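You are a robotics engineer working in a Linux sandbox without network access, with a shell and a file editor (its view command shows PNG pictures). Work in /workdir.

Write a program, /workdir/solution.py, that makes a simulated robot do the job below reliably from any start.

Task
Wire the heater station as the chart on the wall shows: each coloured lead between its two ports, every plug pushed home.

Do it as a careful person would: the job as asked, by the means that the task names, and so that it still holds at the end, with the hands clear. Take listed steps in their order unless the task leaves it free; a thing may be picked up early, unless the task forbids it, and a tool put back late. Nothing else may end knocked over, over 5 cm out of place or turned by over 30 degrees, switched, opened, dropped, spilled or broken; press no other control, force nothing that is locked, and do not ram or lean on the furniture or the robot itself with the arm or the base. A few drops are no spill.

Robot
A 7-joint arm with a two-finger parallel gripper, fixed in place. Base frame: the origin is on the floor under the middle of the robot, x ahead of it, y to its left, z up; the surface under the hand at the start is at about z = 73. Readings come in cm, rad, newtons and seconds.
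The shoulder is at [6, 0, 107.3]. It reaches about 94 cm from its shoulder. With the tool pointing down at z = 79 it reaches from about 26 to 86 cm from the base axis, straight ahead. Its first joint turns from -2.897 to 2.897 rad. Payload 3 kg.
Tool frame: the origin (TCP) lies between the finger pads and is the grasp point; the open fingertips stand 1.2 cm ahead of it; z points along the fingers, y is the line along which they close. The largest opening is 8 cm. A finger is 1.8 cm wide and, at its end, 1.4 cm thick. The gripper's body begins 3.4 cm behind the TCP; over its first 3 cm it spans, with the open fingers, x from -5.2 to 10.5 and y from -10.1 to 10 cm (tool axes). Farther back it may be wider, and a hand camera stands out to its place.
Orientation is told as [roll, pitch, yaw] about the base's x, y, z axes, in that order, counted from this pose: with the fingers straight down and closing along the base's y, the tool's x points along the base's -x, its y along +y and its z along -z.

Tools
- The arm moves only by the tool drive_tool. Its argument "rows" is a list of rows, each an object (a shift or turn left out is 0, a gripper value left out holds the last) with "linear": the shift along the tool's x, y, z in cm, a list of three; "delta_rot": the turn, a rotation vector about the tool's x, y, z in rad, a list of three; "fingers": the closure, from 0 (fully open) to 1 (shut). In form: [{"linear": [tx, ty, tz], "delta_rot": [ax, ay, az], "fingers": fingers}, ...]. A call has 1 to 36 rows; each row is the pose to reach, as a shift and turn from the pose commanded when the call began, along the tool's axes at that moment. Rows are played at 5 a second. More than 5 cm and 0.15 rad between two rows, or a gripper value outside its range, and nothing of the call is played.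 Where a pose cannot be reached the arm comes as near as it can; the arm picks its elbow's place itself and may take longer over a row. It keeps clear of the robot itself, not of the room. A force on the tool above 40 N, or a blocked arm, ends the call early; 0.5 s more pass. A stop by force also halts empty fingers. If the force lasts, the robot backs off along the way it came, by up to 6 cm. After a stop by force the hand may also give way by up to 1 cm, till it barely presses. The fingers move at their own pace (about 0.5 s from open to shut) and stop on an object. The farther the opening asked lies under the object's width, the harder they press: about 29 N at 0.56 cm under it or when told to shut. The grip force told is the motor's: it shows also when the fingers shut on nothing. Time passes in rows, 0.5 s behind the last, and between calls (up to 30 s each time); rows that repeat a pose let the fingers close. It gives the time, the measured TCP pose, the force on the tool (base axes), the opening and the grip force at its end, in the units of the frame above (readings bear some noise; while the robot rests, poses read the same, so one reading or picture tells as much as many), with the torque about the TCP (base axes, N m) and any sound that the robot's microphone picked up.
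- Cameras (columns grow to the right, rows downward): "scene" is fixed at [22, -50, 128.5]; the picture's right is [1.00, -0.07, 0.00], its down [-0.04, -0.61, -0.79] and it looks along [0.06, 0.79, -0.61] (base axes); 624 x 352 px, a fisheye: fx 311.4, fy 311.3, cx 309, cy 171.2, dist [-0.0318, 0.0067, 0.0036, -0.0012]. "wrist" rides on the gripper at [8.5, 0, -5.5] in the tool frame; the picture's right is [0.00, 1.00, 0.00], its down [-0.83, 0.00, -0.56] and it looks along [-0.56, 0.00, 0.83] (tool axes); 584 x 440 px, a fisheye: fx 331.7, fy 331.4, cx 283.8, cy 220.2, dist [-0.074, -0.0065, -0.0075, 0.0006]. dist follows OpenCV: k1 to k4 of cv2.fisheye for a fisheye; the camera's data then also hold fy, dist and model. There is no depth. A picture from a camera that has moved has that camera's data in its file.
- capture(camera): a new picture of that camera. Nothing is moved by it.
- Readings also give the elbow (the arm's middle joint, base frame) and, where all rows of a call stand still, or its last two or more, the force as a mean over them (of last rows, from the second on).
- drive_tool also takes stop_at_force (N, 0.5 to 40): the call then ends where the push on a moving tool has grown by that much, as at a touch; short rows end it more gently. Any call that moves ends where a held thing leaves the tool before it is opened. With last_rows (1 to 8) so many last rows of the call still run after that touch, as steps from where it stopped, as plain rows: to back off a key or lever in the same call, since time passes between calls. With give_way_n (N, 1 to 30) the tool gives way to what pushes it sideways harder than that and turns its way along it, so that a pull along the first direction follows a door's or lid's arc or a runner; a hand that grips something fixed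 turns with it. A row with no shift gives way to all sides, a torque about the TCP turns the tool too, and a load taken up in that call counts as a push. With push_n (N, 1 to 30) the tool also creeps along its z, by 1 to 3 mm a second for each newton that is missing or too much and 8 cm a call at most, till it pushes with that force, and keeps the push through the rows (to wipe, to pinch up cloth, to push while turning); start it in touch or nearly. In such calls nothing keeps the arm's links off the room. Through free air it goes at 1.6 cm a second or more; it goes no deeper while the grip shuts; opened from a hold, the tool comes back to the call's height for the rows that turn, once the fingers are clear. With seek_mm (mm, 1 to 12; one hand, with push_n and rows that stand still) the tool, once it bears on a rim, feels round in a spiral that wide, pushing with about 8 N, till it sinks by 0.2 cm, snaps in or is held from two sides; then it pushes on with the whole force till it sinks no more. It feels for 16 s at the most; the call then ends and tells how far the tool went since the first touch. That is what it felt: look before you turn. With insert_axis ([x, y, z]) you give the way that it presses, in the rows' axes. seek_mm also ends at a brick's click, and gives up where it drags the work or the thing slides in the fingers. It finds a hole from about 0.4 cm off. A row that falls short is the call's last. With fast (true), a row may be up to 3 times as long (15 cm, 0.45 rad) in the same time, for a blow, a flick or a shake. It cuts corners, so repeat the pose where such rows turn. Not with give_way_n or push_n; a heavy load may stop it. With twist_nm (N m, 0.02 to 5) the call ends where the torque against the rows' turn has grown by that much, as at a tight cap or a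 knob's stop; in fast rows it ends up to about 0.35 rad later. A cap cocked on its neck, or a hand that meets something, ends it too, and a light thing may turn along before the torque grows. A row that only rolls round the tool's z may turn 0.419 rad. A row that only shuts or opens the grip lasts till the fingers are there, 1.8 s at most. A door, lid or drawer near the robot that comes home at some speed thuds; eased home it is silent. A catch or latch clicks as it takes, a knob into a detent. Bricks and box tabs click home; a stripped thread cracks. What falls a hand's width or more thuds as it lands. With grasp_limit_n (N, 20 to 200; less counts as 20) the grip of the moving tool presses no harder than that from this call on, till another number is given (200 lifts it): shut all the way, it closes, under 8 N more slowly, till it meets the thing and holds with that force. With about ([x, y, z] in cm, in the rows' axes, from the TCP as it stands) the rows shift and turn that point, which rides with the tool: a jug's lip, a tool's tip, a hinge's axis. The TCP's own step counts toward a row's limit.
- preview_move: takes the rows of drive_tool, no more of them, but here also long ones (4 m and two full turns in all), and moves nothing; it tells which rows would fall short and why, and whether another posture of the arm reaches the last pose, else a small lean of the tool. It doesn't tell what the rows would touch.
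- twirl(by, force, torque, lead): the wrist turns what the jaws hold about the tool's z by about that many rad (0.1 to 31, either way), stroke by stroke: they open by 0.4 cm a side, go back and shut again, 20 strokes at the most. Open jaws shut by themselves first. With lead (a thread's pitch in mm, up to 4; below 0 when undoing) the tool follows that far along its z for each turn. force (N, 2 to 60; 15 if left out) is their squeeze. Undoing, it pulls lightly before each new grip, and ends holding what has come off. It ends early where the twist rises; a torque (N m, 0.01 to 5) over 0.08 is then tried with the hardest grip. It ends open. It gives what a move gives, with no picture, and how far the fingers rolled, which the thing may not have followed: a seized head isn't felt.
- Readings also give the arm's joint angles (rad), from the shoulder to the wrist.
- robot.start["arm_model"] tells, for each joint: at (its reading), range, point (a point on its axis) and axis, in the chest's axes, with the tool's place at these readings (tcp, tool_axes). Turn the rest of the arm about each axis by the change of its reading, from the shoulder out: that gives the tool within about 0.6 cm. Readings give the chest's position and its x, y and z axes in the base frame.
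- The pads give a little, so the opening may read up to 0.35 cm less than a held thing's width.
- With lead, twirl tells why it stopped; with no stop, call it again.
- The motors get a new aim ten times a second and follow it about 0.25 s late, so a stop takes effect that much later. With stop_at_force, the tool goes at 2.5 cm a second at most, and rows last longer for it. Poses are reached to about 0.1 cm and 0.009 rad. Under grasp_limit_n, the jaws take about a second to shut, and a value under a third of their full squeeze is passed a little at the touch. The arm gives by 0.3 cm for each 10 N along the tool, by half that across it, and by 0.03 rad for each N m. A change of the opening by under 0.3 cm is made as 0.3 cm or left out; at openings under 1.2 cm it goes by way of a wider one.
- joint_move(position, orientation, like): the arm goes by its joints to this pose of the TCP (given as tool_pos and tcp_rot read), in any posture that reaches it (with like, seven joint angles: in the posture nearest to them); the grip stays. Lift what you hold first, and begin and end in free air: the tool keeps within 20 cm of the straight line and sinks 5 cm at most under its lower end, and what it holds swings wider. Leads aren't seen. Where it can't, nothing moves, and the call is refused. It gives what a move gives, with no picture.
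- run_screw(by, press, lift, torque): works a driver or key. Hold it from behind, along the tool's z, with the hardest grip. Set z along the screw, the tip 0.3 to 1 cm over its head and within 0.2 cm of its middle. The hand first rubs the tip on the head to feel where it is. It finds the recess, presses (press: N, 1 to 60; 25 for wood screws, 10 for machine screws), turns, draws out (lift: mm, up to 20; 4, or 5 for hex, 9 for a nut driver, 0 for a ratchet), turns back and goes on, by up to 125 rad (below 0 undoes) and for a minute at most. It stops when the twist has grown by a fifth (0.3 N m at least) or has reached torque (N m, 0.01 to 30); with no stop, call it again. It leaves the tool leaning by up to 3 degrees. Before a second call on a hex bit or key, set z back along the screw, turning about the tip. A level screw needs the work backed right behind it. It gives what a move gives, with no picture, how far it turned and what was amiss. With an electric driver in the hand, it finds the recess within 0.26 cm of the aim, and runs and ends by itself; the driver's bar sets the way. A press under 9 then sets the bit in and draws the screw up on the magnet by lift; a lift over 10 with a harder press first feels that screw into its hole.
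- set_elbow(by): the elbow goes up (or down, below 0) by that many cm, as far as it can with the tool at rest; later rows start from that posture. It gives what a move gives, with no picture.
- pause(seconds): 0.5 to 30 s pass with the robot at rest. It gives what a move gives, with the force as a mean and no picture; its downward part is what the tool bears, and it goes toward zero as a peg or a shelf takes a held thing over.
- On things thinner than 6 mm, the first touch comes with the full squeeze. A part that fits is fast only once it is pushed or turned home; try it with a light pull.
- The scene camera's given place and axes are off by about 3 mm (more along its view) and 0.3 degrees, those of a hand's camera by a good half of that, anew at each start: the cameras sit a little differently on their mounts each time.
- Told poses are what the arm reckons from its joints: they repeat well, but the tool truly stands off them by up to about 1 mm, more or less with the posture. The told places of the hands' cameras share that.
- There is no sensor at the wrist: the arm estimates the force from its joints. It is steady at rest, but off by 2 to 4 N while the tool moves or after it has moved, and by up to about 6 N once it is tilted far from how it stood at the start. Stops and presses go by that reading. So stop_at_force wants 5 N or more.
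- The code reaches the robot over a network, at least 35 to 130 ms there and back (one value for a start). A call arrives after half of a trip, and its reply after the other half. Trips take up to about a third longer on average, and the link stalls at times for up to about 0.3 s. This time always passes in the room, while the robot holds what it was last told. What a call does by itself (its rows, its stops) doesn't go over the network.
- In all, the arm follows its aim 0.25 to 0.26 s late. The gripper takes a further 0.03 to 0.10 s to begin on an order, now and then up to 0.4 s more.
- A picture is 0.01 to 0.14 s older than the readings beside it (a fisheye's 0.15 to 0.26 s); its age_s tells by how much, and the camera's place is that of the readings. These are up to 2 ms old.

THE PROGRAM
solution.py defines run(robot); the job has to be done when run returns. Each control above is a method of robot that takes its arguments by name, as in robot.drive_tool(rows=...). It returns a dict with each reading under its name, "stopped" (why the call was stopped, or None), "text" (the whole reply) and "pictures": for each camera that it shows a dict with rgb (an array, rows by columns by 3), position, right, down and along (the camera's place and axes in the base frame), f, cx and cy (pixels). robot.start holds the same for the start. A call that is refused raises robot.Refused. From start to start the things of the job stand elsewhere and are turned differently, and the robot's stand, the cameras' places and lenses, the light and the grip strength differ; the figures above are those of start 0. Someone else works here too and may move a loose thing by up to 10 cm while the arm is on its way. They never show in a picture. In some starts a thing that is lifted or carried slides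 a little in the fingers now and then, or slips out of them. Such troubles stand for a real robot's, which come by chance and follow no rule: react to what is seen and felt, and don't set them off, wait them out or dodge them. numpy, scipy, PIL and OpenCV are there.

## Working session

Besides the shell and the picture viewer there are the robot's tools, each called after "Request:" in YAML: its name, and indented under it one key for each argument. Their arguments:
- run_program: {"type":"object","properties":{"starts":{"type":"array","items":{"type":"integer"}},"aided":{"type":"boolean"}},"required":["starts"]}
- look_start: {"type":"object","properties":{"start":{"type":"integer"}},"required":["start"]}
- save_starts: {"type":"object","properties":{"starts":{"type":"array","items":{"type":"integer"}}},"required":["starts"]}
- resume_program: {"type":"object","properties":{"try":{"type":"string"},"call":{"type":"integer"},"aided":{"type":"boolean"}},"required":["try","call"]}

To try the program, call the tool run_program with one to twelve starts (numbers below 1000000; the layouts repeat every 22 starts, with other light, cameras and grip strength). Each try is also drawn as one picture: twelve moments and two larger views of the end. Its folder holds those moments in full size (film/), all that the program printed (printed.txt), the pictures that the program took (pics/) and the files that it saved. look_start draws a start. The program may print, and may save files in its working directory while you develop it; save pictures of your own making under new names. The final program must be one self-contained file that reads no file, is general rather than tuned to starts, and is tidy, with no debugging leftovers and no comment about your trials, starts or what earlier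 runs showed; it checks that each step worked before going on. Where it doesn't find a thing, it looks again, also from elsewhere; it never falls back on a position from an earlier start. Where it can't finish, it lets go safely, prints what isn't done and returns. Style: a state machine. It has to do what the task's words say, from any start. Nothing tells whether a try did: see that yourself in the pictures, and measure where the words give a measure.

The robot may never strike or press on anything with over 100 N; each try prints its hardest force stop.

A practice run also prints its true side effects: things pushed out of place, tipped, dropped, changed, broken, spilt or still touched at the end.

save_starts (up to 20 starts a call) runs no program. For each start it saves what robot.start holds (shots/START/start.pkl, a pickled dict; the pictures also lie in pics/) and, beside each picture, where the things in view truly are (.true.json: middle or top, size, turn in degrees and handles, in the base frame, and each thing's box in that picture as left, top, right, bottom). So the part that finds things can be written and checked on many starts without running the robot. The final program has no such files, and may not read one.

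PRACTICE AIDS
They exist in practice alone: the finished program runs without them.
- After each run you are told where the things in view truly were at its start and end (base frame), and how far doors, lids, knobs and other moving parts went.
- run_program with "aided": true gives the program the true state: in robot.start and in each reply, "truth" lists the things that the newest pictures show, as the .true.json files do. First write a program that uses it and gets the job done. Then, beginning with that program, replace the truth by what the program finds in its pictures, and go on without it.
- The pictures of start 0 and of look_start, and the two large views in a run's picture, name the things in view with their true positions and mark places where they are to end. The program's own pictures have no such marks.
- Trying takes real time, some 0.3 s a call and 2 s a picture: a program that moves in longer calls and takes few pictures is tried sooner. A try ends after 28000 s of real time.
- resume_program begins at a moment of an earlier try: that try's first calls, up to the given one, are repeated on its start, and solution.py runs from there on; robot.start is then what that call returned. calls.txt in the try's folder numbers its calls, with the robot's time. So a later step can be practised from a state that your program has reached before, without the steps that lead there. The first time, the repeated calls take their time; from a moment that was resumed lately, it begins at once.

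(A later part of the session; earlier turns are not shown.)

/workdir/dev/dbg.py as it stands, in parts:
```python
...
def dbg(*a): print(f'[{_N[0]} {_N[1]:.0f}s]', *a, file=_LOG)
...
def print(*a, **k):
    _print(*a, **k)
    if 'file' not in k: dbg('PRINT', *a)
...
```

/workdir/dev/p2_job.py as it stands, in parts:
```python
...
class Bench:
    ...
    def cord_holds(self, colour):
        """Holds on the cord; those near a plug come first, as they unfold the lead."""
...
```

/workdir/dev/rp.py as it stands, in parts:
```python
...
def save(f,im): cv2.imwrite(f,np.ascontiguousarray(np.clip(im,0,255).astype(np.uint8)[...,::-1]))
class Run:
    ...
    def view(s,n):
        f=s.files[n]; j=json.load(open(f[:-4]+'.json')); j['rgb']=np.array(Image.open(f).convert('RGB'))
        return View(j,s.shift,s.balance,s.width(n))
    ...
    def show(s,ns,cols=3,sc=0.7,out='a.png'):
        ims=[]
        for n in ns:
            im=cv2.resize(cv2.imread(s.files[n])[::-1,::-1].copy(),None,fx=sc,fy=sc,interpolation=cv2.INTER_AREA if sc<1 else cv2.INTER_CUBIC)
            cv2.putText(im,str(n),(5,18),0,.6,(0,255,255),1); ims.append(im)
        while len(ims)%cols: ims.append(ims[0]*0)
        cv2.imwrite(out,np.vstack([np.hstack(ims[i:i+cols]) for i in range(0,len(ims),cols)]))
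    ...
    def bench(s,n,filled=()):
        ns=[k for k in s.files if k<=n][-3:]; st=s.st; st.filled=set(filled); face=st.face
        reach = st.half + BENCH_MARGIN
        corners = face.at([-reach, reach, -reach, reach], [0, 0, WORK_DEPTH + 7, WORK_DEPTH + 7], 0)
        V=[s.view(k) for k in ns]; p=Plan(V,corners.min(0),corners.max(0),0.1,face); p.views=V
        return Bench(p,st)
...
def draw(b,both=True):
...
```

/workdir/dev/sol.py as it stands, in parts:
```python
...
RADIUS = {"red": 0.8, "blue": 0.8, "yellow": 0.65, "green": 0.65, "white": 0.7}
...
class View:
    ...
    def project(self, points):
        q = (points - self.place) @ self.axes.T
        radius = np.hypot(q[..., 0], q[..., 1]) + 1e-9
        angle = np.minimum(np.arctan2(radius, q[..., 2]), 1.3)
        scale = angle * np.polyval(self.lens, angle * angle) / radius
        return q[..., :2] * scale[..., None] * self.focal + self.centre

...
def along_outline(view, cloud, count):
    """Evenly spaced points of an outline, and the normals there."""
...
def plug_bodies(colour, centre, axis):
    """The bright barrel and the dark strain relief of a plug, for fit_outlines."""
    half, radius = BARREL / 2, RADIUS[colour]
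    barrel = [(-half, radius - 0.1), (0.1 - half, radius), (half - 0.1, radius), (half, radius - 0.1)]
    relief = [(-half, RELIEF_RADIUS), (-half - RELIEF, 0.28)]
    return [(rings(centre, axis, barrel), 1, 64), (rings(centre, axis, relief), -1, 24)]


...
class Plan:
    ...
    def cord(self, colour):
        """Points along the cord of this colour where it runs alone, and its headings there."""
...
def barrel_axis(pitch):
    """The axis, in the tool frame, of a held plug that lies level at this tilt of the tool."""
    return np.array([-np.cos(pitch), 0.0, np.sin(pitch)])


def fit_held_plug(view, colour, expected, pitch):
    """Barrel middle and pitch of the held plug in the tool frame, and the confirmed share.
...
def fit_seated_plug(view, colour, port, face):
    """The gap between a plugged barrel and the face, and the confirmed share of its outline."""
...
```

View /workdir/dev/a.png

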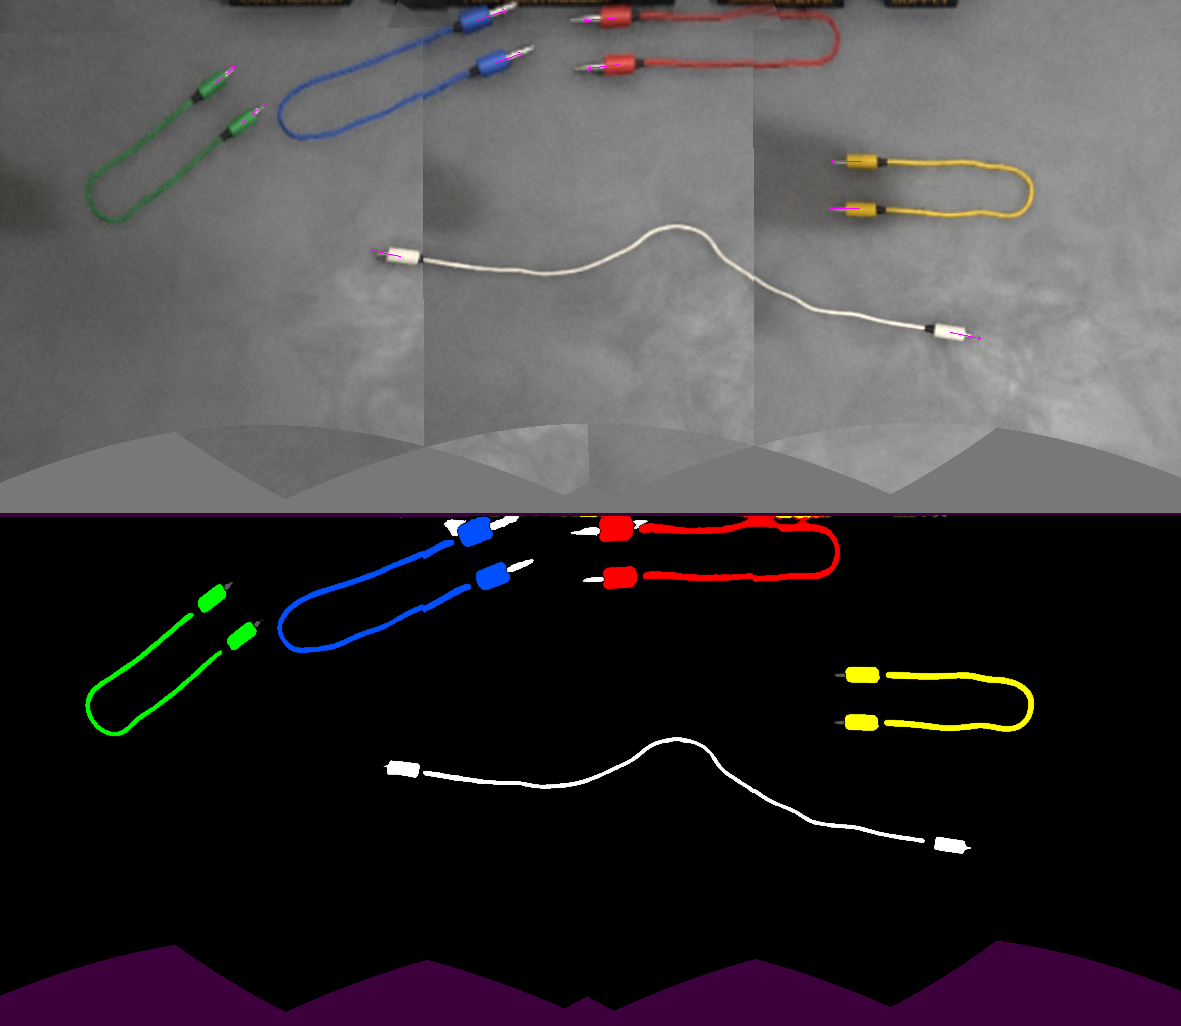

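View /workdir/dev/b.png

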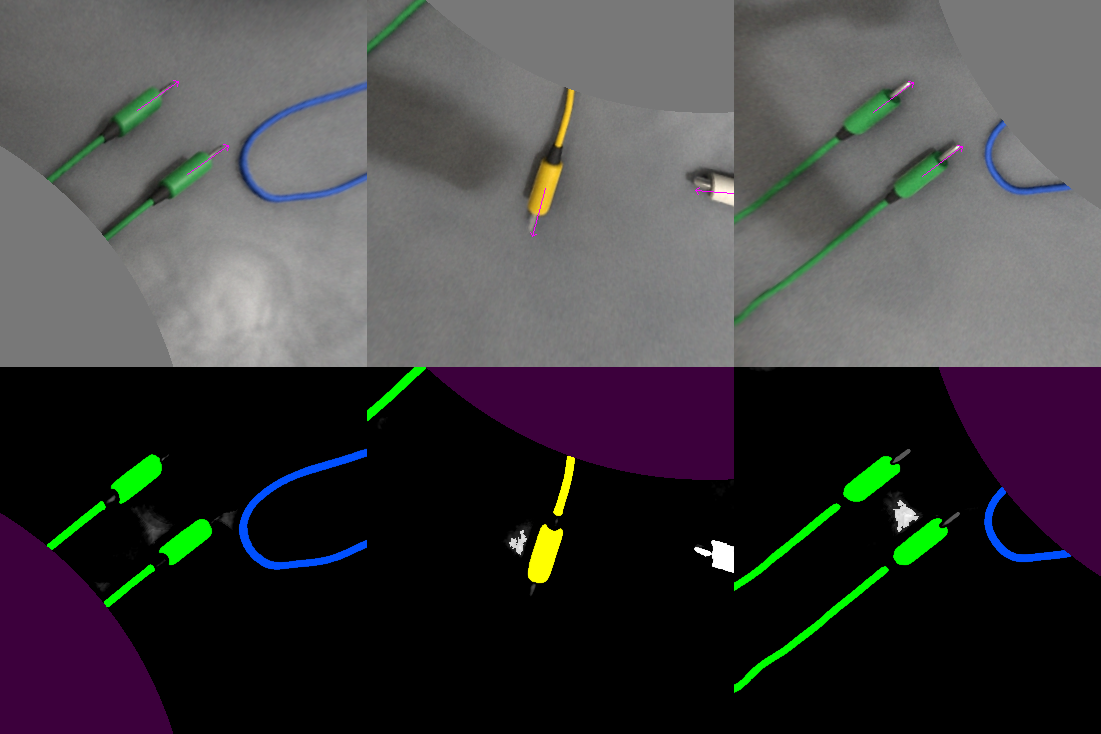

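```bash
cd /workdir/dev; cat >> rp.py <<'E'
def overlay(v,c,cw,ax,S=3,box=(170,130,130),gain=1.5):
    im=np.clip(v.rgb*gain,0,255).astype(np.uint8); im=cv2.resize(im,None,fx=S,fy=S,interpolation=cv2.INTER_CUBIC)
    for cl,_,_ in plug_bodies(c,cw,ax):
        for p in along_outline(v,cl,30)[0]: cv2.circle(im,tuple(np.round((p+.5)*S-.5).astype(int)),1,(255,0,255),-1)
    u=(v.project(cw)*S).astype(int)+300; im=np.pad(im,((300,300),(300,300),(0,0)))
    return im[u[1]-box[0]:u[1]+box[1],u[0]-box[2]:u[0]+box[2]][::-1,::-1]
def held(r,n,c,pitch=20):
    v=r.view(n); T=np.radians(pitch); exp=0.5*barrel_axis(T)+(1.58-RADIUS[c])*barrel_axis(T+np.pi/2)
    cen,p,share=fit_held_plug(v,c,exp,T); print(n,c,cen,round(np.degrees(p),1),round(share,2))
    return overlay(v,c,v.tool_place+v.tool_axes@cen,v.tool_axes@barrel_axis(p))
def seated(r,n,i):
    v=r.view(n); c=r.st.colours[i]; port=r.st.ports[i]; gap,share=fit_seated_plug(v,c,port,r.st.face); print(n,c,round(gap,2),round(share,2))
    return overlay(v,c,port-(1.5+gap)*r.st.face.normal,r.st.face.normal)
def grid(ims,cols,f='a.png'):
    ims=list(ims)
    while len(ims)%cols: ims.append(ims[0]*0)
    save(f,np.vstack([np.hstack(ims[i:i+cols]) for i in range(0,len(ims),cols)]))
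E
grep -E "fit_held|fit_seated" ../runs/011_start1/dbg.txt | cut -c1-150 | head -30; tail -22 ../runs/011_start0/dbg.txt | grep -v set_elbow| cut -c1-150; python - <<'E'
from rp import *
r=Run('011_start0')
grid([held(r,566,'red'),held(r,305,'yellow'),held(r,395,'yellow'),held(r,655,'red'),held(r,802,'blue',30),seated(r,732,8),seated(r,753,8),seated(r,679,0),seated(r,323,2),seated(r,828,5)],5)
E
```

```text
[300 561s]    fit_held_plug yellow centre [-0.13  0.    1.15] exp [-0.14  0.    1.27] pitch 19.5 exp 19.5 share 0.83
[318 583s]    fit_seated_plug yellow gap -0.02 share 0.88
[349 637s]    fit_held_plug yellow centre [-0.14 -0.01  0.99] exp [-0.16 -0.    1.06] pitch 19.7 exp 22.0 share 0.64
[367 660s]    fit_seated_plug yellow gap -0.03 share 0.88
[566 926s]    fit_held_plug red centre [-0.27  0.    0.76] exp [-0.19 -0.    0.76] pitch 12.0 exp 14.9 share 0.56
[639 1089s]    fit_held_plug red centre [-0.34  0.    1.11] exp [-0.17 -0.    1.05] pitch 19.7 exp 20.8 share 0.88
[662 1118s]    fit_seated_plug red gap 0.06 share 0.84
[751 1279s]    fit_held_plug red centre [-0.57 -0.01  0.96] exp [-0.23 -0.    0.76] pitch 23.2 exp 24.9 share 0.53
[753 1280s]    fit_held_plug red centre [-0.61 -0.01  1.  ] exp [-0.23 -0.    0.76] pitch 23.8 exp 24.9 share 0.59
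[777 1311s]    fit_seated_plug red gap -0.07 share 0.88
[886 1522s]    fit_held_plug blue centre [-0.24  0.    1.03] exp [-0.14  0.    1.02] pitch 19.0 exp 20.7 share 0.91
[911 1555s]    fit_seated_plug blue gap -0.09 share 0.89
[952 1623s]    fit_held_plug blue centre [-0.38 -0.    1.02] exp [-0.24  0.    1.01] pitch 19.7 exp 20.3 share 0.91
[975 1653s]    fit_seated_plug blue gap 0.02 share 0.88
[1008 1733s]    fit_held_plug white centre [-0.14  0.01  0.96] exp [-0.16  0.    1.07] pitch 19.9 exp 19.9 share 0.72
[1025 1754s]    fit_seated_plug white gap -0.09 share 0.84
[1100 1850s]    fit_seated_plug red gap 0.06 share 0.88
[1102 1852s]    fit_seated_plug yellow gap 0.09 share 0.88
[1104 1854s]    fit_seated_plug yellow gap -0.04 share 0.88
[1106 1855s]    fit_seated_plug red gap -0.01 share 0.86
[1109 1857s]    fit_seated_plug blue gap -0.10 share 0.84
[1112 1860s]    fit_seated_plug blue gap -0.03 share 0.89
[1115 1862s]    fit_seated_plug white gap -0.13 share 0.88
[928 1769s] PUSH -> RELEASE 1.47:0* 1.20:-0 0.89:0 0.69:4 0.45:7 0.34:12 -0.06:9* -0.13:15* -0.13:10* lat [-2.13  1.99] cpu 0.0
[930 1772s] RELEASE -> CHECK_PORT  cpu 0.0
[933 1774s]    fit_seated_plug white gap -0.04 share 0.88
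[933 1774s] CHECK_PORT -> SURVEY  cpu 0.1
[933 1774s] SURVEY -> INSPECT  cpu 0.0
[936 1777s]    fit_seated_plug red gap -0.13 share 0.89
[939 1779s]    fit_seated_plug yellow gap -0.10 share 0.88
[941 1781s]    fit_seated_plug yellow gap -0.05 share 0.84
[943 1782s]    fit_seated_plug red gap -0.08 share 0.86
[945 1783s]    fit_seated_plug white gap -0.11 share 0.88
[947 1784s]    fit_seated_plug blue gap 0.00 share 0.86
[949 1785s]    fit_seated_plug green gap -0.10 share 0.11
[951 1786s]    fit_seated_plug green gap 0.06 share 0.83
[953 1788s]    fit_seated_plug green gap -0.11 share 0.88
[955 1789s]    fit_seated_plug blue gap 0.03 share 0.86
[957 1791s]    fit_seated_plug white gap 0.11 share 0.88
[957 1791s] INSPECT -> FINISH  cpu 1.1
[960 1795s] PRINT All leads are wired as the chart shows.
[960 1795s] FINISH -> DONE  cpu 0.0
566 red [-0.38 -0.    1.11] 13.1 0.69
305 yellow [-0.32  0.01  1.24] 16.6 0.78
395 yellow [-0.2   0.    1.17] 18.9 0.69
655 red [-0.    0.01  0.76] 24.0 0.77
802 blue [-0.32  0.01  0.88] 31.1 0.77
732 blue 0.34 0.72
753 blue -0.08 0.88
679 red -0.12 0.88
323 yellow -0.0 0.88
828 blue -0.01 0.86
```

View /workdir/dev/a.png

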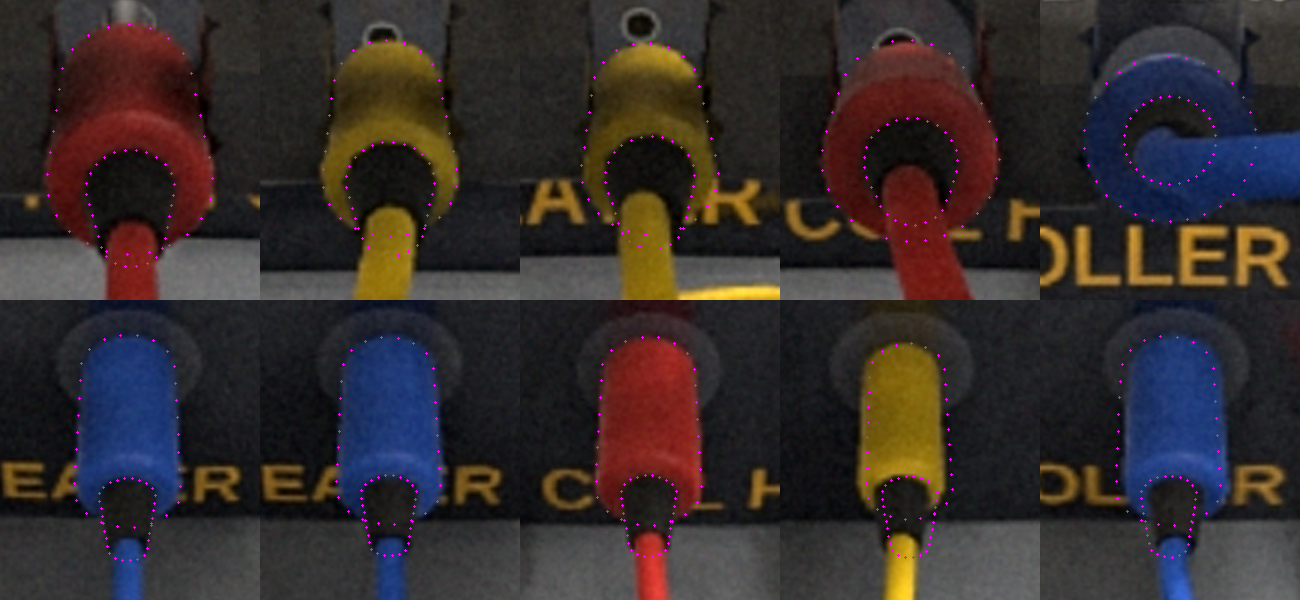

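```bash
cd /workdir; cat > dev/brief.sh <<'E'
#!/bin/bash
grep -vE "set_elbow|joint_move stopped: None|heard: snap|sink_to|AIM -> PUSH|RELEASE ->|CHECK_PORT -> SURVEY|LAY_ASIDE -> SURVEY|CARRY -> AIM|GRASP -> SURVEY|GRASP -> CARRY|GRASP -> LAY" /workdir/runs/$1/dbg.txt | sed 's/ cpu .*//; s/look_over_bench//' | cut -c1-${2:-230}
E
chmod +x dev/brief.sh; dev/brief.sh 011_start1 | grep -vE "fit_held|fit_seated|PUSH ->" | tail -n +8
```

```text
[44 43s] PRINT The chart shows, from left to right: red, yellow, yellow, red, white, blue, green, green, blue, white
[44 43s] READ_CHART -> SURVEY 
[53 54s]     red:(72 -15 h55 s1.4),(76 -17 h53 s1.3) blue:(65 -6 h-80 s1.6),(70 -5 h-75 s1.6) yellow:(57 -30 h53 s1.6),(53 -27 h55 s1.6) green:(70 13 h-85 s1.6),(65 13 h-88 s1.5) white:(49 -2 h-118 s1.6),(54 -4 h-117 s1.6)
[54 54s] SURVEY -> GRASP blue plug fwd=True [65.07 -5.23 74.58] h -80 cost 0.3 port None
[61 67s]    fit_lying_plug blue [65.08 -6.31 73.5 ] h -80 p -4.6 share 0.39 from [65.05 -6.1  73.8 ] -83
[61 67s] PRINT The blue lead is not as it was seen from above.
[70 80s]     red:(72 -15 h55 s1.5),(76 -17 h58 s1.2) blue:(65 -6 h-80 s1.6),(70 -5 h-77 s1.6) yellow:(57 -30 h53 s1.6),(53 -27 h53 s1.6) green:(70 13 h-85 s1.6),(65 13 h-88 s1.5) white:(49 -3 h-117 s1.6),(54 -4 h-117 s1.6)
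[71 80s] SURVEY -> GRASP blue plug fwd=True [65.02 -5.29 74.58] h -80 cost 0.3 port None
[76 91s]    fit_lying_plug blue [65.21 -5.84 73.71] h -80 p -7.8 share 0.08 from [65.37 -6.05 73.8 ] -80
[76 91s] PRINT The blue lead is not as it was seen from above.
[84 102s]     red:(72 -15 h55 s1.5),(76 -18 h52 s1.3) blue:(65 -6 h-80 s1.6),(70 -5 h-77 s1.6) yellow:(53 -27 h53 s1.6),(57 -30 h52 s1.6) green:(70 13 h-85 s1.6),(65 13 h-87 s1.5) white:(49 -3 h-118 s1.6),(54 -4 h-118 s1.6)
[85 102s] SURVEY -> GRASP blue plug fwd=False [65.11 -5.88 74.58] h 100 cost 3.3 port None
[88 110s] PRINT The blue lead is not as it was seen from above.
[96 121s]     red:(72 -15 h55 s1.5),(76 -18 h50 s1.3) blue:(65 -6 h-80 s1.6),(70 -5 h-77 s1.6) yellow:(57 -30 h53 s1.6),(53 -27 h53 s1.6) green:(70 13 h-83 s1.6),(65 12 h-87 s1.5) white:(50 -3 h-118 s1.6),(54 -4 h-117 s1.6)
[97 121s] SURVEY -> GRASP white plug fwd=True [54.19 -3.48 74.58] h -117 cost 2.3 port None
[100 132s] PRINT The white lead is not as it was seen from above.
[111 147s]     red:(72 -15 h55 s1.4),(76 -18 h60 s1.3) blue:(65 -6 h-77 s1.6),(70 -5 h-77 s1.6) yellow:(57 -30 h53 s1.6),(53 -27 h53 s1.6) green:(69 13 h-83 s1.6),(65 12 h-85 s1.6) white:(50 -3 h-118 s1.6),(54 -4 h-117 s1.6)
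[112 147s] SURVEY -> GRASP white plug fwd=True [54.19 -3.58 74.58] h -117 cost 2.3 port None
[119 163s]    fit_lying_plug white [53.79 -4.15 73.6 ] h -117 p -5.3 share 0.48 from [53.61 -4.25 73.7 ] -117
[127 175s]    lane [ 36.01 -47.8   42.45  14.51]
[128 175s]    preview would fall short: row 9 (row 9: joint 7 at its end (1 is at the shoulder); short by 1.4 cm and 0.89 rad; another posture of the arm reaches the last pose)
[129 175s]    preview would fall short: row 8 (row 8: joint 3, 7 at its end (1 is at the shoulder); short by 1.2 cm and 0.768 rad; another posture of the arm reaches the last pose)
[130 175s]    preview would fall short: row 8 (row 8: joint 2, 3, 7 at its end (1 is at the shoulder); short by 1.1 cm and 0.716 rad; another posture of the arm reaches the last pose)
[131 175s]    preview would fall short: row 8 (row 8: joint 2, 7 at its end (1 is at the shoulder); short by 1.2 cm and 0.75 rad; another posture of the arm reaches the last pose)
[132 175s]    preview would fall short: row 8 (row 8: joint 2, 7 at its end (1 is at the shoulder); short by 1.2 cm and 0.82 rad; another posture of the arm reaches the last pose)
[133 175s]    preview would fall short: row 8 (row 8: joint 2, 7 at its end (1 is at the shoulder); short by 1.3 cm and 0.873 rad; another posture of the arm reaches the last pose)
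[134 175s]    preview would fall short: row 8 (row 8: joint 2, 7 at its end (1 is at the shoulder); short by 1.3 cm and 0.925 rad; another posture of the arm reaches the last pose)
[135 175s]    preview would fall short: row 8 (row 8: joint 2, 7 at its end (1 is at the shoulder); short by 1.4 cm and 0.977 rad; another posture of the arm reaches the last pose)
[136 175s]    preview would fall short: row 8 (row 8: joint 2, 7 at its end (1 is at the shoulder); short by 1.5 cm and 1.03 rad; another posture of the arm reaches the last pose)
[152 219s]     red:(72 -15 h55 s1.4),(76 -18 h52 s1.3) blue:(53 -17 h-28 s1.6),(52 -21 h-27 s1.6) yellow:(53 -27 h55 s1.6),(57 -30 h53 s1.6) green:(36 -5 h-103 s1.2),(39 -5 h10 s1.1) white:(51 -25 h-7 s1.6),(44 13 h117 s1.6)
[153 219s] SURVEY -> GRASP white plug fwd=True [43.79 12.16 74.58] h 117 cost 0.0 port None
[159 232s]    fit_lying_plug white [43.56 12.42 73.63] h 116 p 0.0 share 0.28 from [43.52 12.45 73.7 ] 117
[159 232s] PRINT The white lead is not as it was seen from above.
[169 246s]     red:(72 -15 h55 s1.5),(76 -18 h58 s1.3) blue:(54 -17 h-28 s1.6),(52 -20 h-25 s1.6) yellow:(53 -27 h53 s1.6),(57 -30 h53 s1.6) green:(36 -5 h-102 s1.1),(39 -5 h12 s1.1) white:(44 13 h117 s1.6),(51 -25 h-7 s1.6)
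[170 246s] SURVEY -> GRASP white plug fwd=True [43.73 12.13 74.58] h 117 cost 0.0 port None
[175 258s]    fit_lying_plug white [43.61 12.28 73.69] h 116 p -0.7 share 0.55 from [43.57 12.34 73.7 ] 118
[183 269s]    lane [ 37.26 -39.79  50.18  21.51]
[200 326s]     red:(72 -15 h57 s1.4),(76 -18 h57 s1.3) blue:(50 -19 h-60 s1.6),(53 -17 h-57 s1.6) yellow:(56 -30 h53 s1.6),(53 -27 h53 s1.6) green:(39 6 h118 s1.4),(41 7 h82 s1.4) white:(37 -30 h-95 s1.6),(50 21 h110 s1.6)
[201 326s] SURVEY -> GRASP white plug fwd=True [ 37.3  -29.93  74.58] h -95 cost 0.0 port None
[207 338s]    fit_lying_plug white [ 37.46 -30.3   73.69] h -93 p -3.9 share 0.05 from [ 37.6  -30.47  73.7 ] -93
[207 338s] PRINT The white lead is not as it was seen from above.
[215 350s]     red:(72 -15 h57 s1.5),(76 -17 h57 s1.2) blue:(53 -16 h-57 s1.6),(50 -18 h-58 s1.6) yellow:(57 -30 h53 s1.6),(53 -27 h53 s1.6) green:(41 7 h82 s1.4),(39 7 h120 s1.4) white:(37 -30 h-93 s1.6),(50 21 h110 s1.6)
[216 350s] SURVEY -> GRASP white plug fwd=True [ 37.39 -29.88  74.58] h -93 cost 0.0 port None
[222 362s]    fit_lying_plug white [ 37.36 -30.03  73.73] h -93 p -0.9 share 0.45 from [ 37.52 -30.37  73.7 ] -93
[230 374s]    lane [ 37.26 -39.79  50.18  21.51]
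[247 434s]     red:(72 -15 h55 s1.4),(76 -18 h55 s1.3) blue:(50 -19 h-58 s1.6),(53 -17 h-57 s1.6) yellow:(57 -30 h53 s1.6),(53 -27 h57 s1.6) green:(41 7 h85 s1.6),(39 6 h120 s1.5) white:(50 22 h78 s1.6),(45 -32 h-48 s1.6)
[248 434s] SURVEY -> GRASP red cord fwd=True [ 68.66 -19.79  74.51] h 50 cost 10.2 port None
[261 456s]    lane [54.21 -4.7  54.13 41.46]
[277 504s]     red:(54 12 h-103 s1.6),(48 43 h-180 s1.6) blue:(50 -19 h-57 s1.6),(53 -17 h-57 s1.6) yellow:(53 -27 h57 s1.6),(57 -30 h50 s1.6) green:(41 7 h85 s1.6),(39 6 h120 s1.5) white:(45 -32 h-45 s1.6),(50 22 h80 s1.6)
[278 504s] SURVEY -> GRASP yellow plug fwd=True [ 52.43 -27.65  74.58] h 57 cost 0.2 port 2
[285 516s]    fit_lying_plug yellow [ 52.6  -27.31  73.46] h 58 p 0.5 share 0.66 from [ 52.61 -27.12  73.65] 57
[293 527s]    landing [55.06 30.38] 143
[327 594s]     red:(48 44 h-180 s1.6),(54 12 h-105 s1.6) blue:(50 -19 h-60 s1.6),(53 -17 h-57 s1.6) yellow:(52 23 h173 s1.6) green:(41 7 h87 s1.5),(39 6 h120 s1.5) white:(49 22 h83 s1.6),(45 -32 h-47 s1.6)
[328 594s] SURVEY -> GRASP yellow plug fwd=True [52.63 23.01 74.58] h 173 cost 0.0 port 1
[336 609s]    fit_lying_plug yellow [52.24 23.01 73.63] h 175 p -2.0 share 0.75 from [52.09 22.89 73.65] 178
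[376 671s]     red:(54 12 h-102 s1.6),(48 44 h-180 s1.6) blue:(53 -17 h-57 s1.6),(50 -19 h-58 s1.6) green:(41 7 h87 s1.6),(39 6 h120 s1.5) white:(49 22 h85 s1.6),(45 -32 h-45 s1.6)
[376 671s] SURVEY -> SURVEY 
[385 681s]     red:(48 44 h178 s1.6),(54 13 h-108 s1.6) blue:(50 -18 h-57 s1.6),(53 -16 h-57 s1.6) green:(41 7 h85 s1.6),(39 6 h118 s1.5) white:(45 -32 h-47 s1.6),(49 22 h85 s1.5)
[385 681s] SURVEY -> SURVEY 
[394 693s]     red:(54 12 h-107 s1.6),(48 44 h173 s1.5) blue:(53 -17 h-57 s1.6),(50 -19 h-58 s1.6) green:(41 7 h78 s1.5),(41 2 h-82 s1.4) white:(49 22 h83 s1.6),(45 -32 h-47 s1.6)
[395 693s] SURVEY -> GRASP green plug fwd=True [40.55  2.97 74.58] h -82 cost 1.9 port 7
[397 698s] PRINT The green lead is not as it was seen from above.
[405 709s]     red:(54 12 h-107 s1.6),(48 44 h177 s1.5) blue:(53 -16 h-57 s1.6),(50 -18 h-57 s1.6) green:(41 7 h78 s1.5),(41 3 h-83 s1.3) white:(45 -32 h-47 s1.6),(49 22 h83 s1.6)
[406 709s] SURVEY -> GRASP green plug fwd=True [40.54  3.1  74.58] h -83 cost 1.9 port 7
[408 715s] PRINT The green lead is not as it was seen from above.
[418 728s]     red:(54 12 h-107 s1.6),(48 44 h175 s1.5) blue:(53 -17 h-57 s1.6),(50 -19 h-57 s1.6) green:(41 7 h78 s1.5),(41 2 h-82 s1.4) white:(49 22 h83 s1.6),(45 -32 h-48 s1.6)
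[419 728s] SURVEY -> GRASP green plug fwd=False [40.61  2.5  74.58] h 98 cost 5.4 port None
[421 733s] PRINT The green lead is not as it was seen from above.
[429 744s]     red:(54 12 h-107 s1.6),(48 44 h175 s1.5) blue:(53 -17 h-57 s1.6),(50 -19 h-57 s1.6) green:(41 7 h80 s1.5),(41 3 h-80 s1.4) white:(49 22 h85 s1.6),(45 -32 h-48 s1.6)
[430 744s] SURVEY -> GRASP green plug fwd=False [40.76  2.59 74.58] h 100 cost 5.1 port None
[432 749s] PRINT The green lead is not as it was seen from above.
[440 760s]     red:(54 12 h-108 s1.6),(48 44 h175 s1.5) blue:(53 -17 h-57 s1.6),(50 -19 h-57 s1.6) green:(41 7 h77 s1.5),(41 3 h-82 s1.4) white:(49 22 h85 s1.6),(45 -32 h-47 s1.6)
[440 760s] SURVEY -> SURVEY 
[450 773s]     red:(54 12 h-107 s1.6),(48 43 h178 s1.6) blue:(53 -16 h-57 s1.6),(50 -18 h-57 s1.6) green:(41 7 h82 s1.6),(39 6 h118 s1.5) white:(49 22 h85 s1.6),(45 -32 h-47 s1.6)
[450 773s] SURVEY -> SURVEY 
[460 784s]     red:(54 12 h-103 s1.6),(48 44 h-180 s1.6) blue:(50 -19 h-57 s1.6),(53 -17 h-57 s1.6) green:(41 7 h87 s1.5),(39 6 h120 s1.5) white:(45 -32 h-45 s1.6),(49 22 h85 s1.6)
[460 784s] SURVEY -> SURVEY 
[469 795s]     red:(48 43 h-177 s1.6),(54 12 h-103 s1.6) blue:(50 -18 h-57 s1.6),(53 -16 h-57 s1.6) green:(41 7 h85 s1.6),(39 6 h120 s1.5) white:(45 -32 h-47 s1.6),(49 22 h85 s1.5)
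[469 795s] SURVEY -> SURVEY 
[478 806s]     red:(54 12 h-107 s1.6),(48 44 h173 s1.5) blue:(53 -17 h-57 s1.6),(50 -19 h-57 s1.6) green:(41 7 h78 s1.5),(41 3 h-82 s1.4) white:(49 22 h83 s1.6),(45 -32 h-47 s1.6)
[478 806s] SURVEY -> SURVEY 
[488 818s]     red:(54 12 h-107 s1.6),(48 43 h-180 s1.6) blue:(50 -18 h-57 s1.6),(53 -16 h-53 s1.6) green:(41 7 h83 s1.6),(39 6 h118 s1.5) white:(49 22 h83 s1.6),(45 -32 h-47 s1.6)
[488 818s] SURVEY -> SURVEY 
[498 829s]     red:(48 44 h-180 s1.6),(54 12 h-109 s1.6) blue:(53 -17 h-57 s1.6),(50 -19 h-58 s1.6) green:(41 7 h87 s1.6),(39 6 h120 s1.5) white:(45 -32 h-45 s1.6),(49 22 h85 s1.6)
[498 829s] SURVEY -> SURVEY 
[507 839s]     red:(54 12 h-103 s1.6),(48 44 h-178 s1.6) blue:(50 -18 h-57 s1.6),(53 -16 h-53 s1.6) green:(41 7 h85 s1.6),(39 6 h118 s1.6) white:(45 -32 h-47 s1.6),(49 22 h85 s1.5)
[507 839s] SURVEY -> SURVEY 
[516 849s]     red:(54 12 h-107 s1.6),(48 44 h173 s1.5) blue:(53 -17 h-57 s1.6),(50 -19 h-57 s1.6) green:(41 7 h78 s1.5),(41 3 h-82 s1.4) white:(49 22 h83 s1.6),(45 -32 h-47 s1.6)
[516 849s] SURVEY -> SURVEY 
[526 861s]     red:(54 12 h-103 s1.6),(48 43 h-175 s1.6) blue:(53 -16 h-53 s1.6),(50 -18 h-57 s1.6) green:(41 7 h85 s1.6),(39 6 h118 s1.5) white:(49 22 h85 s1.6),(45 -32 h-47 s1.6)
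[526 861s] SURVEY -> SURVEY 
[535 872s]     red:(48 44 h-180 s1.6),(54 12 h-101 s1.6) blue:(50 -18 h-58 s1.6),(53 -16 h-57 s1.6) green:(41 7 h87 s1.5),(39 6 h120 s1.5) white:(45 -32 h-45 s1.6),(49 22 h85 s1.6)
[536 872s] SURVEY -> GRASP red plug fwd=True [48.51 43.52 74.58] h -180 cost 1.2 port 3
[543 888s]    fit_lying_plug red [48.   43.25 73.91] h -178 p 5.1 share 0.81 from [47.73 43.25 73.8 ] -175
[551 899s]    landing [47.34 33.84] 140
[552 899s]    preview would fall short: row 8, 9 (row 8: joint 7 at its end (1 is at the shoulder); short by 0.3 cm and 1.239 rad; another posture of the arm reaches the last pose)
[553 899s]    preview would fall short: row 8, 9 (row 8: joint 7 at its end (1 is at the shoulder); short by 0.3 cm and 1.187 rad; another posture of the arm reaches the last pose)
[554 899s]    preview would fall short: row 8, 9 (row 8: joint 7 at its end (1 is at the shoulder); short by 0.3 cm and 1.152 rad; another posture of the arm reaches the last pose)
[555 899s]    preview would fall short: row 8, 9 (row 8: joint 7 at its end (1 is at the shoulder); short by 0.3 cm and 1.117 rad; another posture of the arm reaches the last pose)
[556 899s]    preview would fall short: row 7, 8 (row 7: joint 7 at its end (1 is at the shoulder); short by 0.3 cm and 1.1 rad; another posture of the arm reaches the last pose)
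[557 899s]    preview would fall short: row 7, 8 (row 7: joint 7 at its end (1 is at the shoulder); short by 0.3 cm and 1.1 rad; another posture of the arm reaches the last pose)
[558 899s]    preview would fall short: row 7, 8 (row 7: joint 7 at its end (1 is at the shoulder); short by 0.2 cm and 1.082 rad; another posture of the arm reaches the last pose)
[559 899s]    preview would fall short: row 7, 8 (row 7: joint 7 at its end (1 is at the shoulder); short by 0.3 cm and 1.065 rad; another posture of the arm reaches the last pose)
[566 926s] PRINT The red plug sits badly in the fingers.
[566 926s] AIM -> RECOVER 
[566 926s] RECOVER -> LAY_ASIDE 
[566 926s]    lane [54.21 -4.7  54.13 41.46]
[583 975s]     red:(54 42 h90 s1.6),(53 3 h-103 s1.6) blue:(50 -19 h-58 s1.6),(53 -17 h-57 s1.6) green:(41 7 h87 s1.6),(39 6 h122 s1.5) white:(45 -32 h-48 s1.6),(49 22 h85 s1.6)
[584 975s] SURVEY -> GRASP red plug fwd=True [53.81 41.06 74.58] h 90 cost 0.0 port 3
[589 987s]    fit_lying_plug red [54.05 41.38 73.49] h 90 p 1.7 share 0.03 from [53.93 41.28 73.8 ] 90
[589 987s] PRINT The red lead is not as it was seen from above.
[599 1000s]     red:(54 42 h90 s1.6),(53 3 h-103 s1.6) blue:(50 -19 h-57 s1.6),(53 -17 h-57 s1.6) green:(41 7 h82 s1.6),(39 6 h122 s1.5) white:(45 -32 h-47 s1.6),(49 22 h85 s1.6)
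[600 1000s] SURVEY -> GRASP red plug fwd=True [53.81 41.06 74.58] h 90 cost 0.0 port 3
[605 1012s]    fit_lying_plug red [54.06 41.31 73.72] h 90 p 0.9 share 0.03 from [54.19 41.33 73.8 ] 92
[605 1012s] PRINT The red lead is not as it was seen from above.
[615 1026s]     red:(54 42 h90 s1.6),(53 3 h-103 s1.6) blue:(50 -19 h-58 s1.6),(53 -17 h-57 s1.6) green:(41 7 h87 s1.6),(39 6 h122 s1.5) white:(49 22 h83 s1.6),(45 -32 h-47 s1.6)
[616 1026s] SURVEY -> GRASP red plug fwd=True [53.12  3.56 74.58] h -103 cost 1.6 port 3
[623 1042s]    fit_lying_plug red [53.04  3.15 73.67] h -101 p -0.8 share 0.64 from [53.19  3.14 73.8 ] -102
[631 1054s]    landing [47.34 33.84] 140
[673 1130s]     red:(46 27 h110 s1.6) blue:(54 -17 h-57 s1.6),(50 -19 h-57 s1.6) green:(41 7 h87 s1.6),(39 6 h122 s1.5) white:(45 -32 h-47 s1.6),(49 21 h90 s1.4)
[674 1130s] SURVEY -> GRASP red plug fwd=True [46.48 26.49 74.58] h 110 cost 0.0 port 0
[679 1142s]    fit_lying_plug red [46.43 26.85 73.62] h 109 p -2.1 share 0.06 from [46.33 26.88 73.8 ] 110
[679 1142s] PRINT The red lead is not as it was seen from above.
[689 1157s]     red:(46 27 h110 s1.6) blue:(50 -18 h-58 s1.6),(53 -16 h-57 s1.6) green:(41 7 h87 s1.5),(39 6 h122 s1.5) white:(45 -32 h-45 s1.6),(49 21 h92 s1.3)
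[690 1157s] SURVEY -> GRASP red plug fwd=True [46.48 26.49 74.58] h 110 cost 0.0 port 0
[695 1168s]    fit_lying_plug red [46.43 26.71 73.76] h 113 p -1.3 share 0.39 from [46.37 26.8  73.8 ] 110
[695 1168s] PRINT The red lead is not as it was seen from above.
[705 1184s]     red:(46 27 h110 s1.6) blue:(53 -16 h-57 s1.6),(50 -18 h-58 s1.6) green:(41 7 h87 s1.6),(39 6 h120 s1.5) white:(45 -32 h-45 s1.6),(49 21 h92 s1.4)
[706 1184s] SURVEY -> GRASP red plug fwd=False [46.31 26.97 74.58] h -70 cost 4.2 port None
[711 1198s]    fit_lying_plug red [46.36 26.69 73.81] h 109 p -1.0 share 0.48 from [46.46 26.47 73.8 ] 110
[719 1210s]    landing [47.61 30.87] 143
[733 1239s]     red:(48 31 h140 s1.6) blue:(53 -16 h-57 s1.6),(50 -19 h-58 s1.6) green:(41 7 h87 s1.6),(39 6 h120 s1.5) white:(45 -32 h-47 s1.6),(49 21 h90 s1.6)
[734 1239s] SURVEY -> GRASP red plug fwd=True [47.99 30.7  74.58] h 140 cost 0.0 port 0
[739 1251s]    fit_lying_plug red [47.96 30.75 73.97] h 143 p -4.9 share 0.44 from [47.67 31.   73.8 ] 143
[751 1279s] AIM -> AIM 
[786 1321s]     blue:(53 -17 h-57 s1.6),(50 -19 h-58 s1.6) green:(41 7 h85 s1.6),(39 6 h120 s1.5) white:(45 -32 h-47 s1.6),(49 21 h92 s1.6)
[787 1321s] SURVEY -> GRASP blue plug fwd=True [ 53.03 -16.21  74.58] h -57 cost 2.5 port 8
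[789 1326s] PRINT The blue lead is not as it was seen from above.
[797 1336s]     blue:(50 -18 h-58 s1.6),(53 -16 h-57 s1.6) green:(41 7 h87 s1.5),(39 6 h122 s1.5) white:(49 21 h90 s1.6),(45 -32 h-47 s1.6)
[798 1336s] SURVEY -> GRASP blue plug fwd=True [ 49.7  -18.    74.58] h -58 cost 2.4 port 8
[800 1341s] PRINT The blue lead is not as it was seen from above.
[809 1353s]     blue:(53 -16 h-57 s1.6),(50 -18 h-58 s1.6) green:(41 7 h87 s1.6),(39 6 h122 s1.5) white:(45 -32 h-47 s1.6),(49 22 h92 s1.6)
[810 1353s] SURVEY -> GRASP blue plug fwd=True [ 49.6  -18.    74.58] h -58 cost 2.5 port 8
[812 1358s] PRINT The blue lead is not as it was seen from above.
[820 1368s]     blue:(50 -18 h-58 s1.6),(53 -16 h-57 s1.6) green:(41 7 h87 s1.5),(39 6 h120 s1.5) white:(45 -32 h-47 s1.6),(49 22 h93 s1.6)
[821 1368s] SURVEY -> GRASP blue plug fwd=True [ 52.93 -16.01  74.58] h -57 cost 2.4 port 8
[823 1372s] PRINT The blue lead is not as it was seen from above.
[832 1384s]     blue:(50 -18 h-58 s1.6),(53 -16 h-57 s1.6) green:(41 7 h87 s1.6),(39 7 h120 s1.5) white:(45 -32 h-47 s1.6),(49 22 h92 s1.6)
[833 1384s] SURVEY -> GRASP blue cord fwd=True [ 49.81 -11.53  74.51] h -56 cost 11.3 port None
[846 1407s]    lane [ 55.79 -49.77  55.71  -3.46]
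[862 1460s]     blue:(57 -35 h-105 s1.6),(52 0 h140 s1.6) green:(41 7 h85 s1.5),(39 6 h122 s1.5) white:(44 -30 h-48 s1.6),(47 17 h52 s1.5)
[863 1460s] SURVEY -> GRASP blue plug fwd=True [ 57.04 -34.79  74.58] h -105 cost 0.0 port 8
[870 1474s]    fit_lying_plug blue [ 56.81 -35.21  73.65] h -104 p -0.7 share 0.61 from [ 56.99 -35.18  73.8 ] -105
[878 1485s]    landing [51.92  5.8 ] 131
[919 1564s]     blue:(53 1 h72 s1.6) green:(41 7 h87 s1.6),(39 6 h122 s1.5) white:(44 -30 h-47 s1.6),(47 17 h52 s1.5)
[920 1564s] SURVEY -> GRASP blue plug fwd=True [53.25  0.04 74.58] h 72 cost 0.0 port 5
[925 1574s]    fit_lying_plug blue [53.38  0.28 73.68] h 73 p 0.3 share 0.11 from [53.32  0.19 73.8 ] 72
[925 1574s] PRINT The blue lead is not as it was seen from above.
[934 1587s]     blue:(53 0 h72 s1.6) green:(41 7 h87 s1.6),(39 6 h120 s1.5) white:(44 -30 h-47 s1.6),(47 17 h52 s1.5)
[935 1587s] SURVEY -> GRASP blue plug fwd=True [53.25 -0.06 74.58] h 72 cost 0.0 port 5
[940 1597s]    fit_lying_plug blue [53.34  0.18 73.69] h 72 p -0.3 share 0.73 from [53.19  0.23 73.8 ] 72
[985 1666s]     green:(41 7 h87 s1.6),(39 6 h120 s1.5) white:(44 -30 h-48 s1.6),(47 16 h50 s1.5)
[986 1666s] SURVEY -> GRASP white plug fwd=True [ 44.07 -29.75  74.58] h -48 cost 0.0 port 9
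[992 1676s]    fit_lying_plug white [ 44.44 -30.24  73.57] h -49 p 0.1 share 0.55 from [ 44.53 -30.26  73.7 ] -50
[1000 1688s]    landing [48.38 12.94] 122
[1034 1764s]     green:(39 3 h130 s1.6),(43 5 h87 s1.4) white:(41 4 h128 s1.6)
[1034 1764s] SURVEY -> SURVEY 
[1042 1774s]     green:(39 3 h128 s1.6),(43 4 h87 s1.4) white:(41 4 h128 s1.6)
[1042 1774s] SURVEY -> SURVEY 
[1050 1785s]     green:(43 5 h87 s1.4),(39 3 h127 s1.4) white:(41 4 h125 s1.6)
[1050 1785s] SURVEY -> SURVEY 
[1058 1796s]     green:(39 3 h128 s1.6),(43 5 h87 s1.4) white:(41 3 h128 s1.6)
[1058 1796s] SURVEY -> SURVEY 
[1066 1806s]     green:(39 3 h130 s1.6),(43 5 h85 s1.4) white:(41 4 h128 s1.6)
[1066 1806s] SURVEY -> SURVEY 
[1074 1816s]     green:(39 3 h130 s1.6),(43 5 h87 s1.4) white:(41 4 h127 s1.6)
[1074 1816s] SURVEY -> SURVEY 
[1082 1827s]     green:(43 5 h75 s1.3),(39 4 h127 s1.2) white:(40 4 h130 s1.5)
[1082 1827s] SURVEY -> SURVEY 
[1090 1837s]     green:(39 3 h128 s1.6),(43 4 h85 s1.4) white:(41 4 h127 s1.6)
[1090 1837s] SURVEY -> SURVEY 
[1098 1847s]     green:(39 3 h128 s1.6),(43 5 h85 s1.4) white:(41 4 h125 s1.6)
[1098 1847s] SURVEY -> SURVEY 
[1098 1847s] SURVEY -> INSPECT 
[1115 1862s] INSPECT -> FINISH 
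[1115 1862s] PRINT Not done: the white plug is not home in port 5 from the left; the green plug is not home in port 7 from the left; the green plug is not home in port 8 from the left.
[1115 1862s] FINISH -> DONE 
```

```bash
cd /workdir/dev; python - <<'E'
from rp import *
r=Run('011_start1')
ims=[draw(r.bench(n),False)[:,150:-150] for n in (53,152,200,376,1034,1042)]
grid([cv2.resize(i,None,fx=.8,fy=.8,interpolation=cv2.INTER_AREA) for i in ims],2)
b=r.bench(376,{1,2}); print(len(b.plan.cord('green')[0]), b.cord_holds('green'))
r.show([397,408,421,61,76,207,589,605,679],3,0.7,'b.png')
E
```

```text
39 []
```

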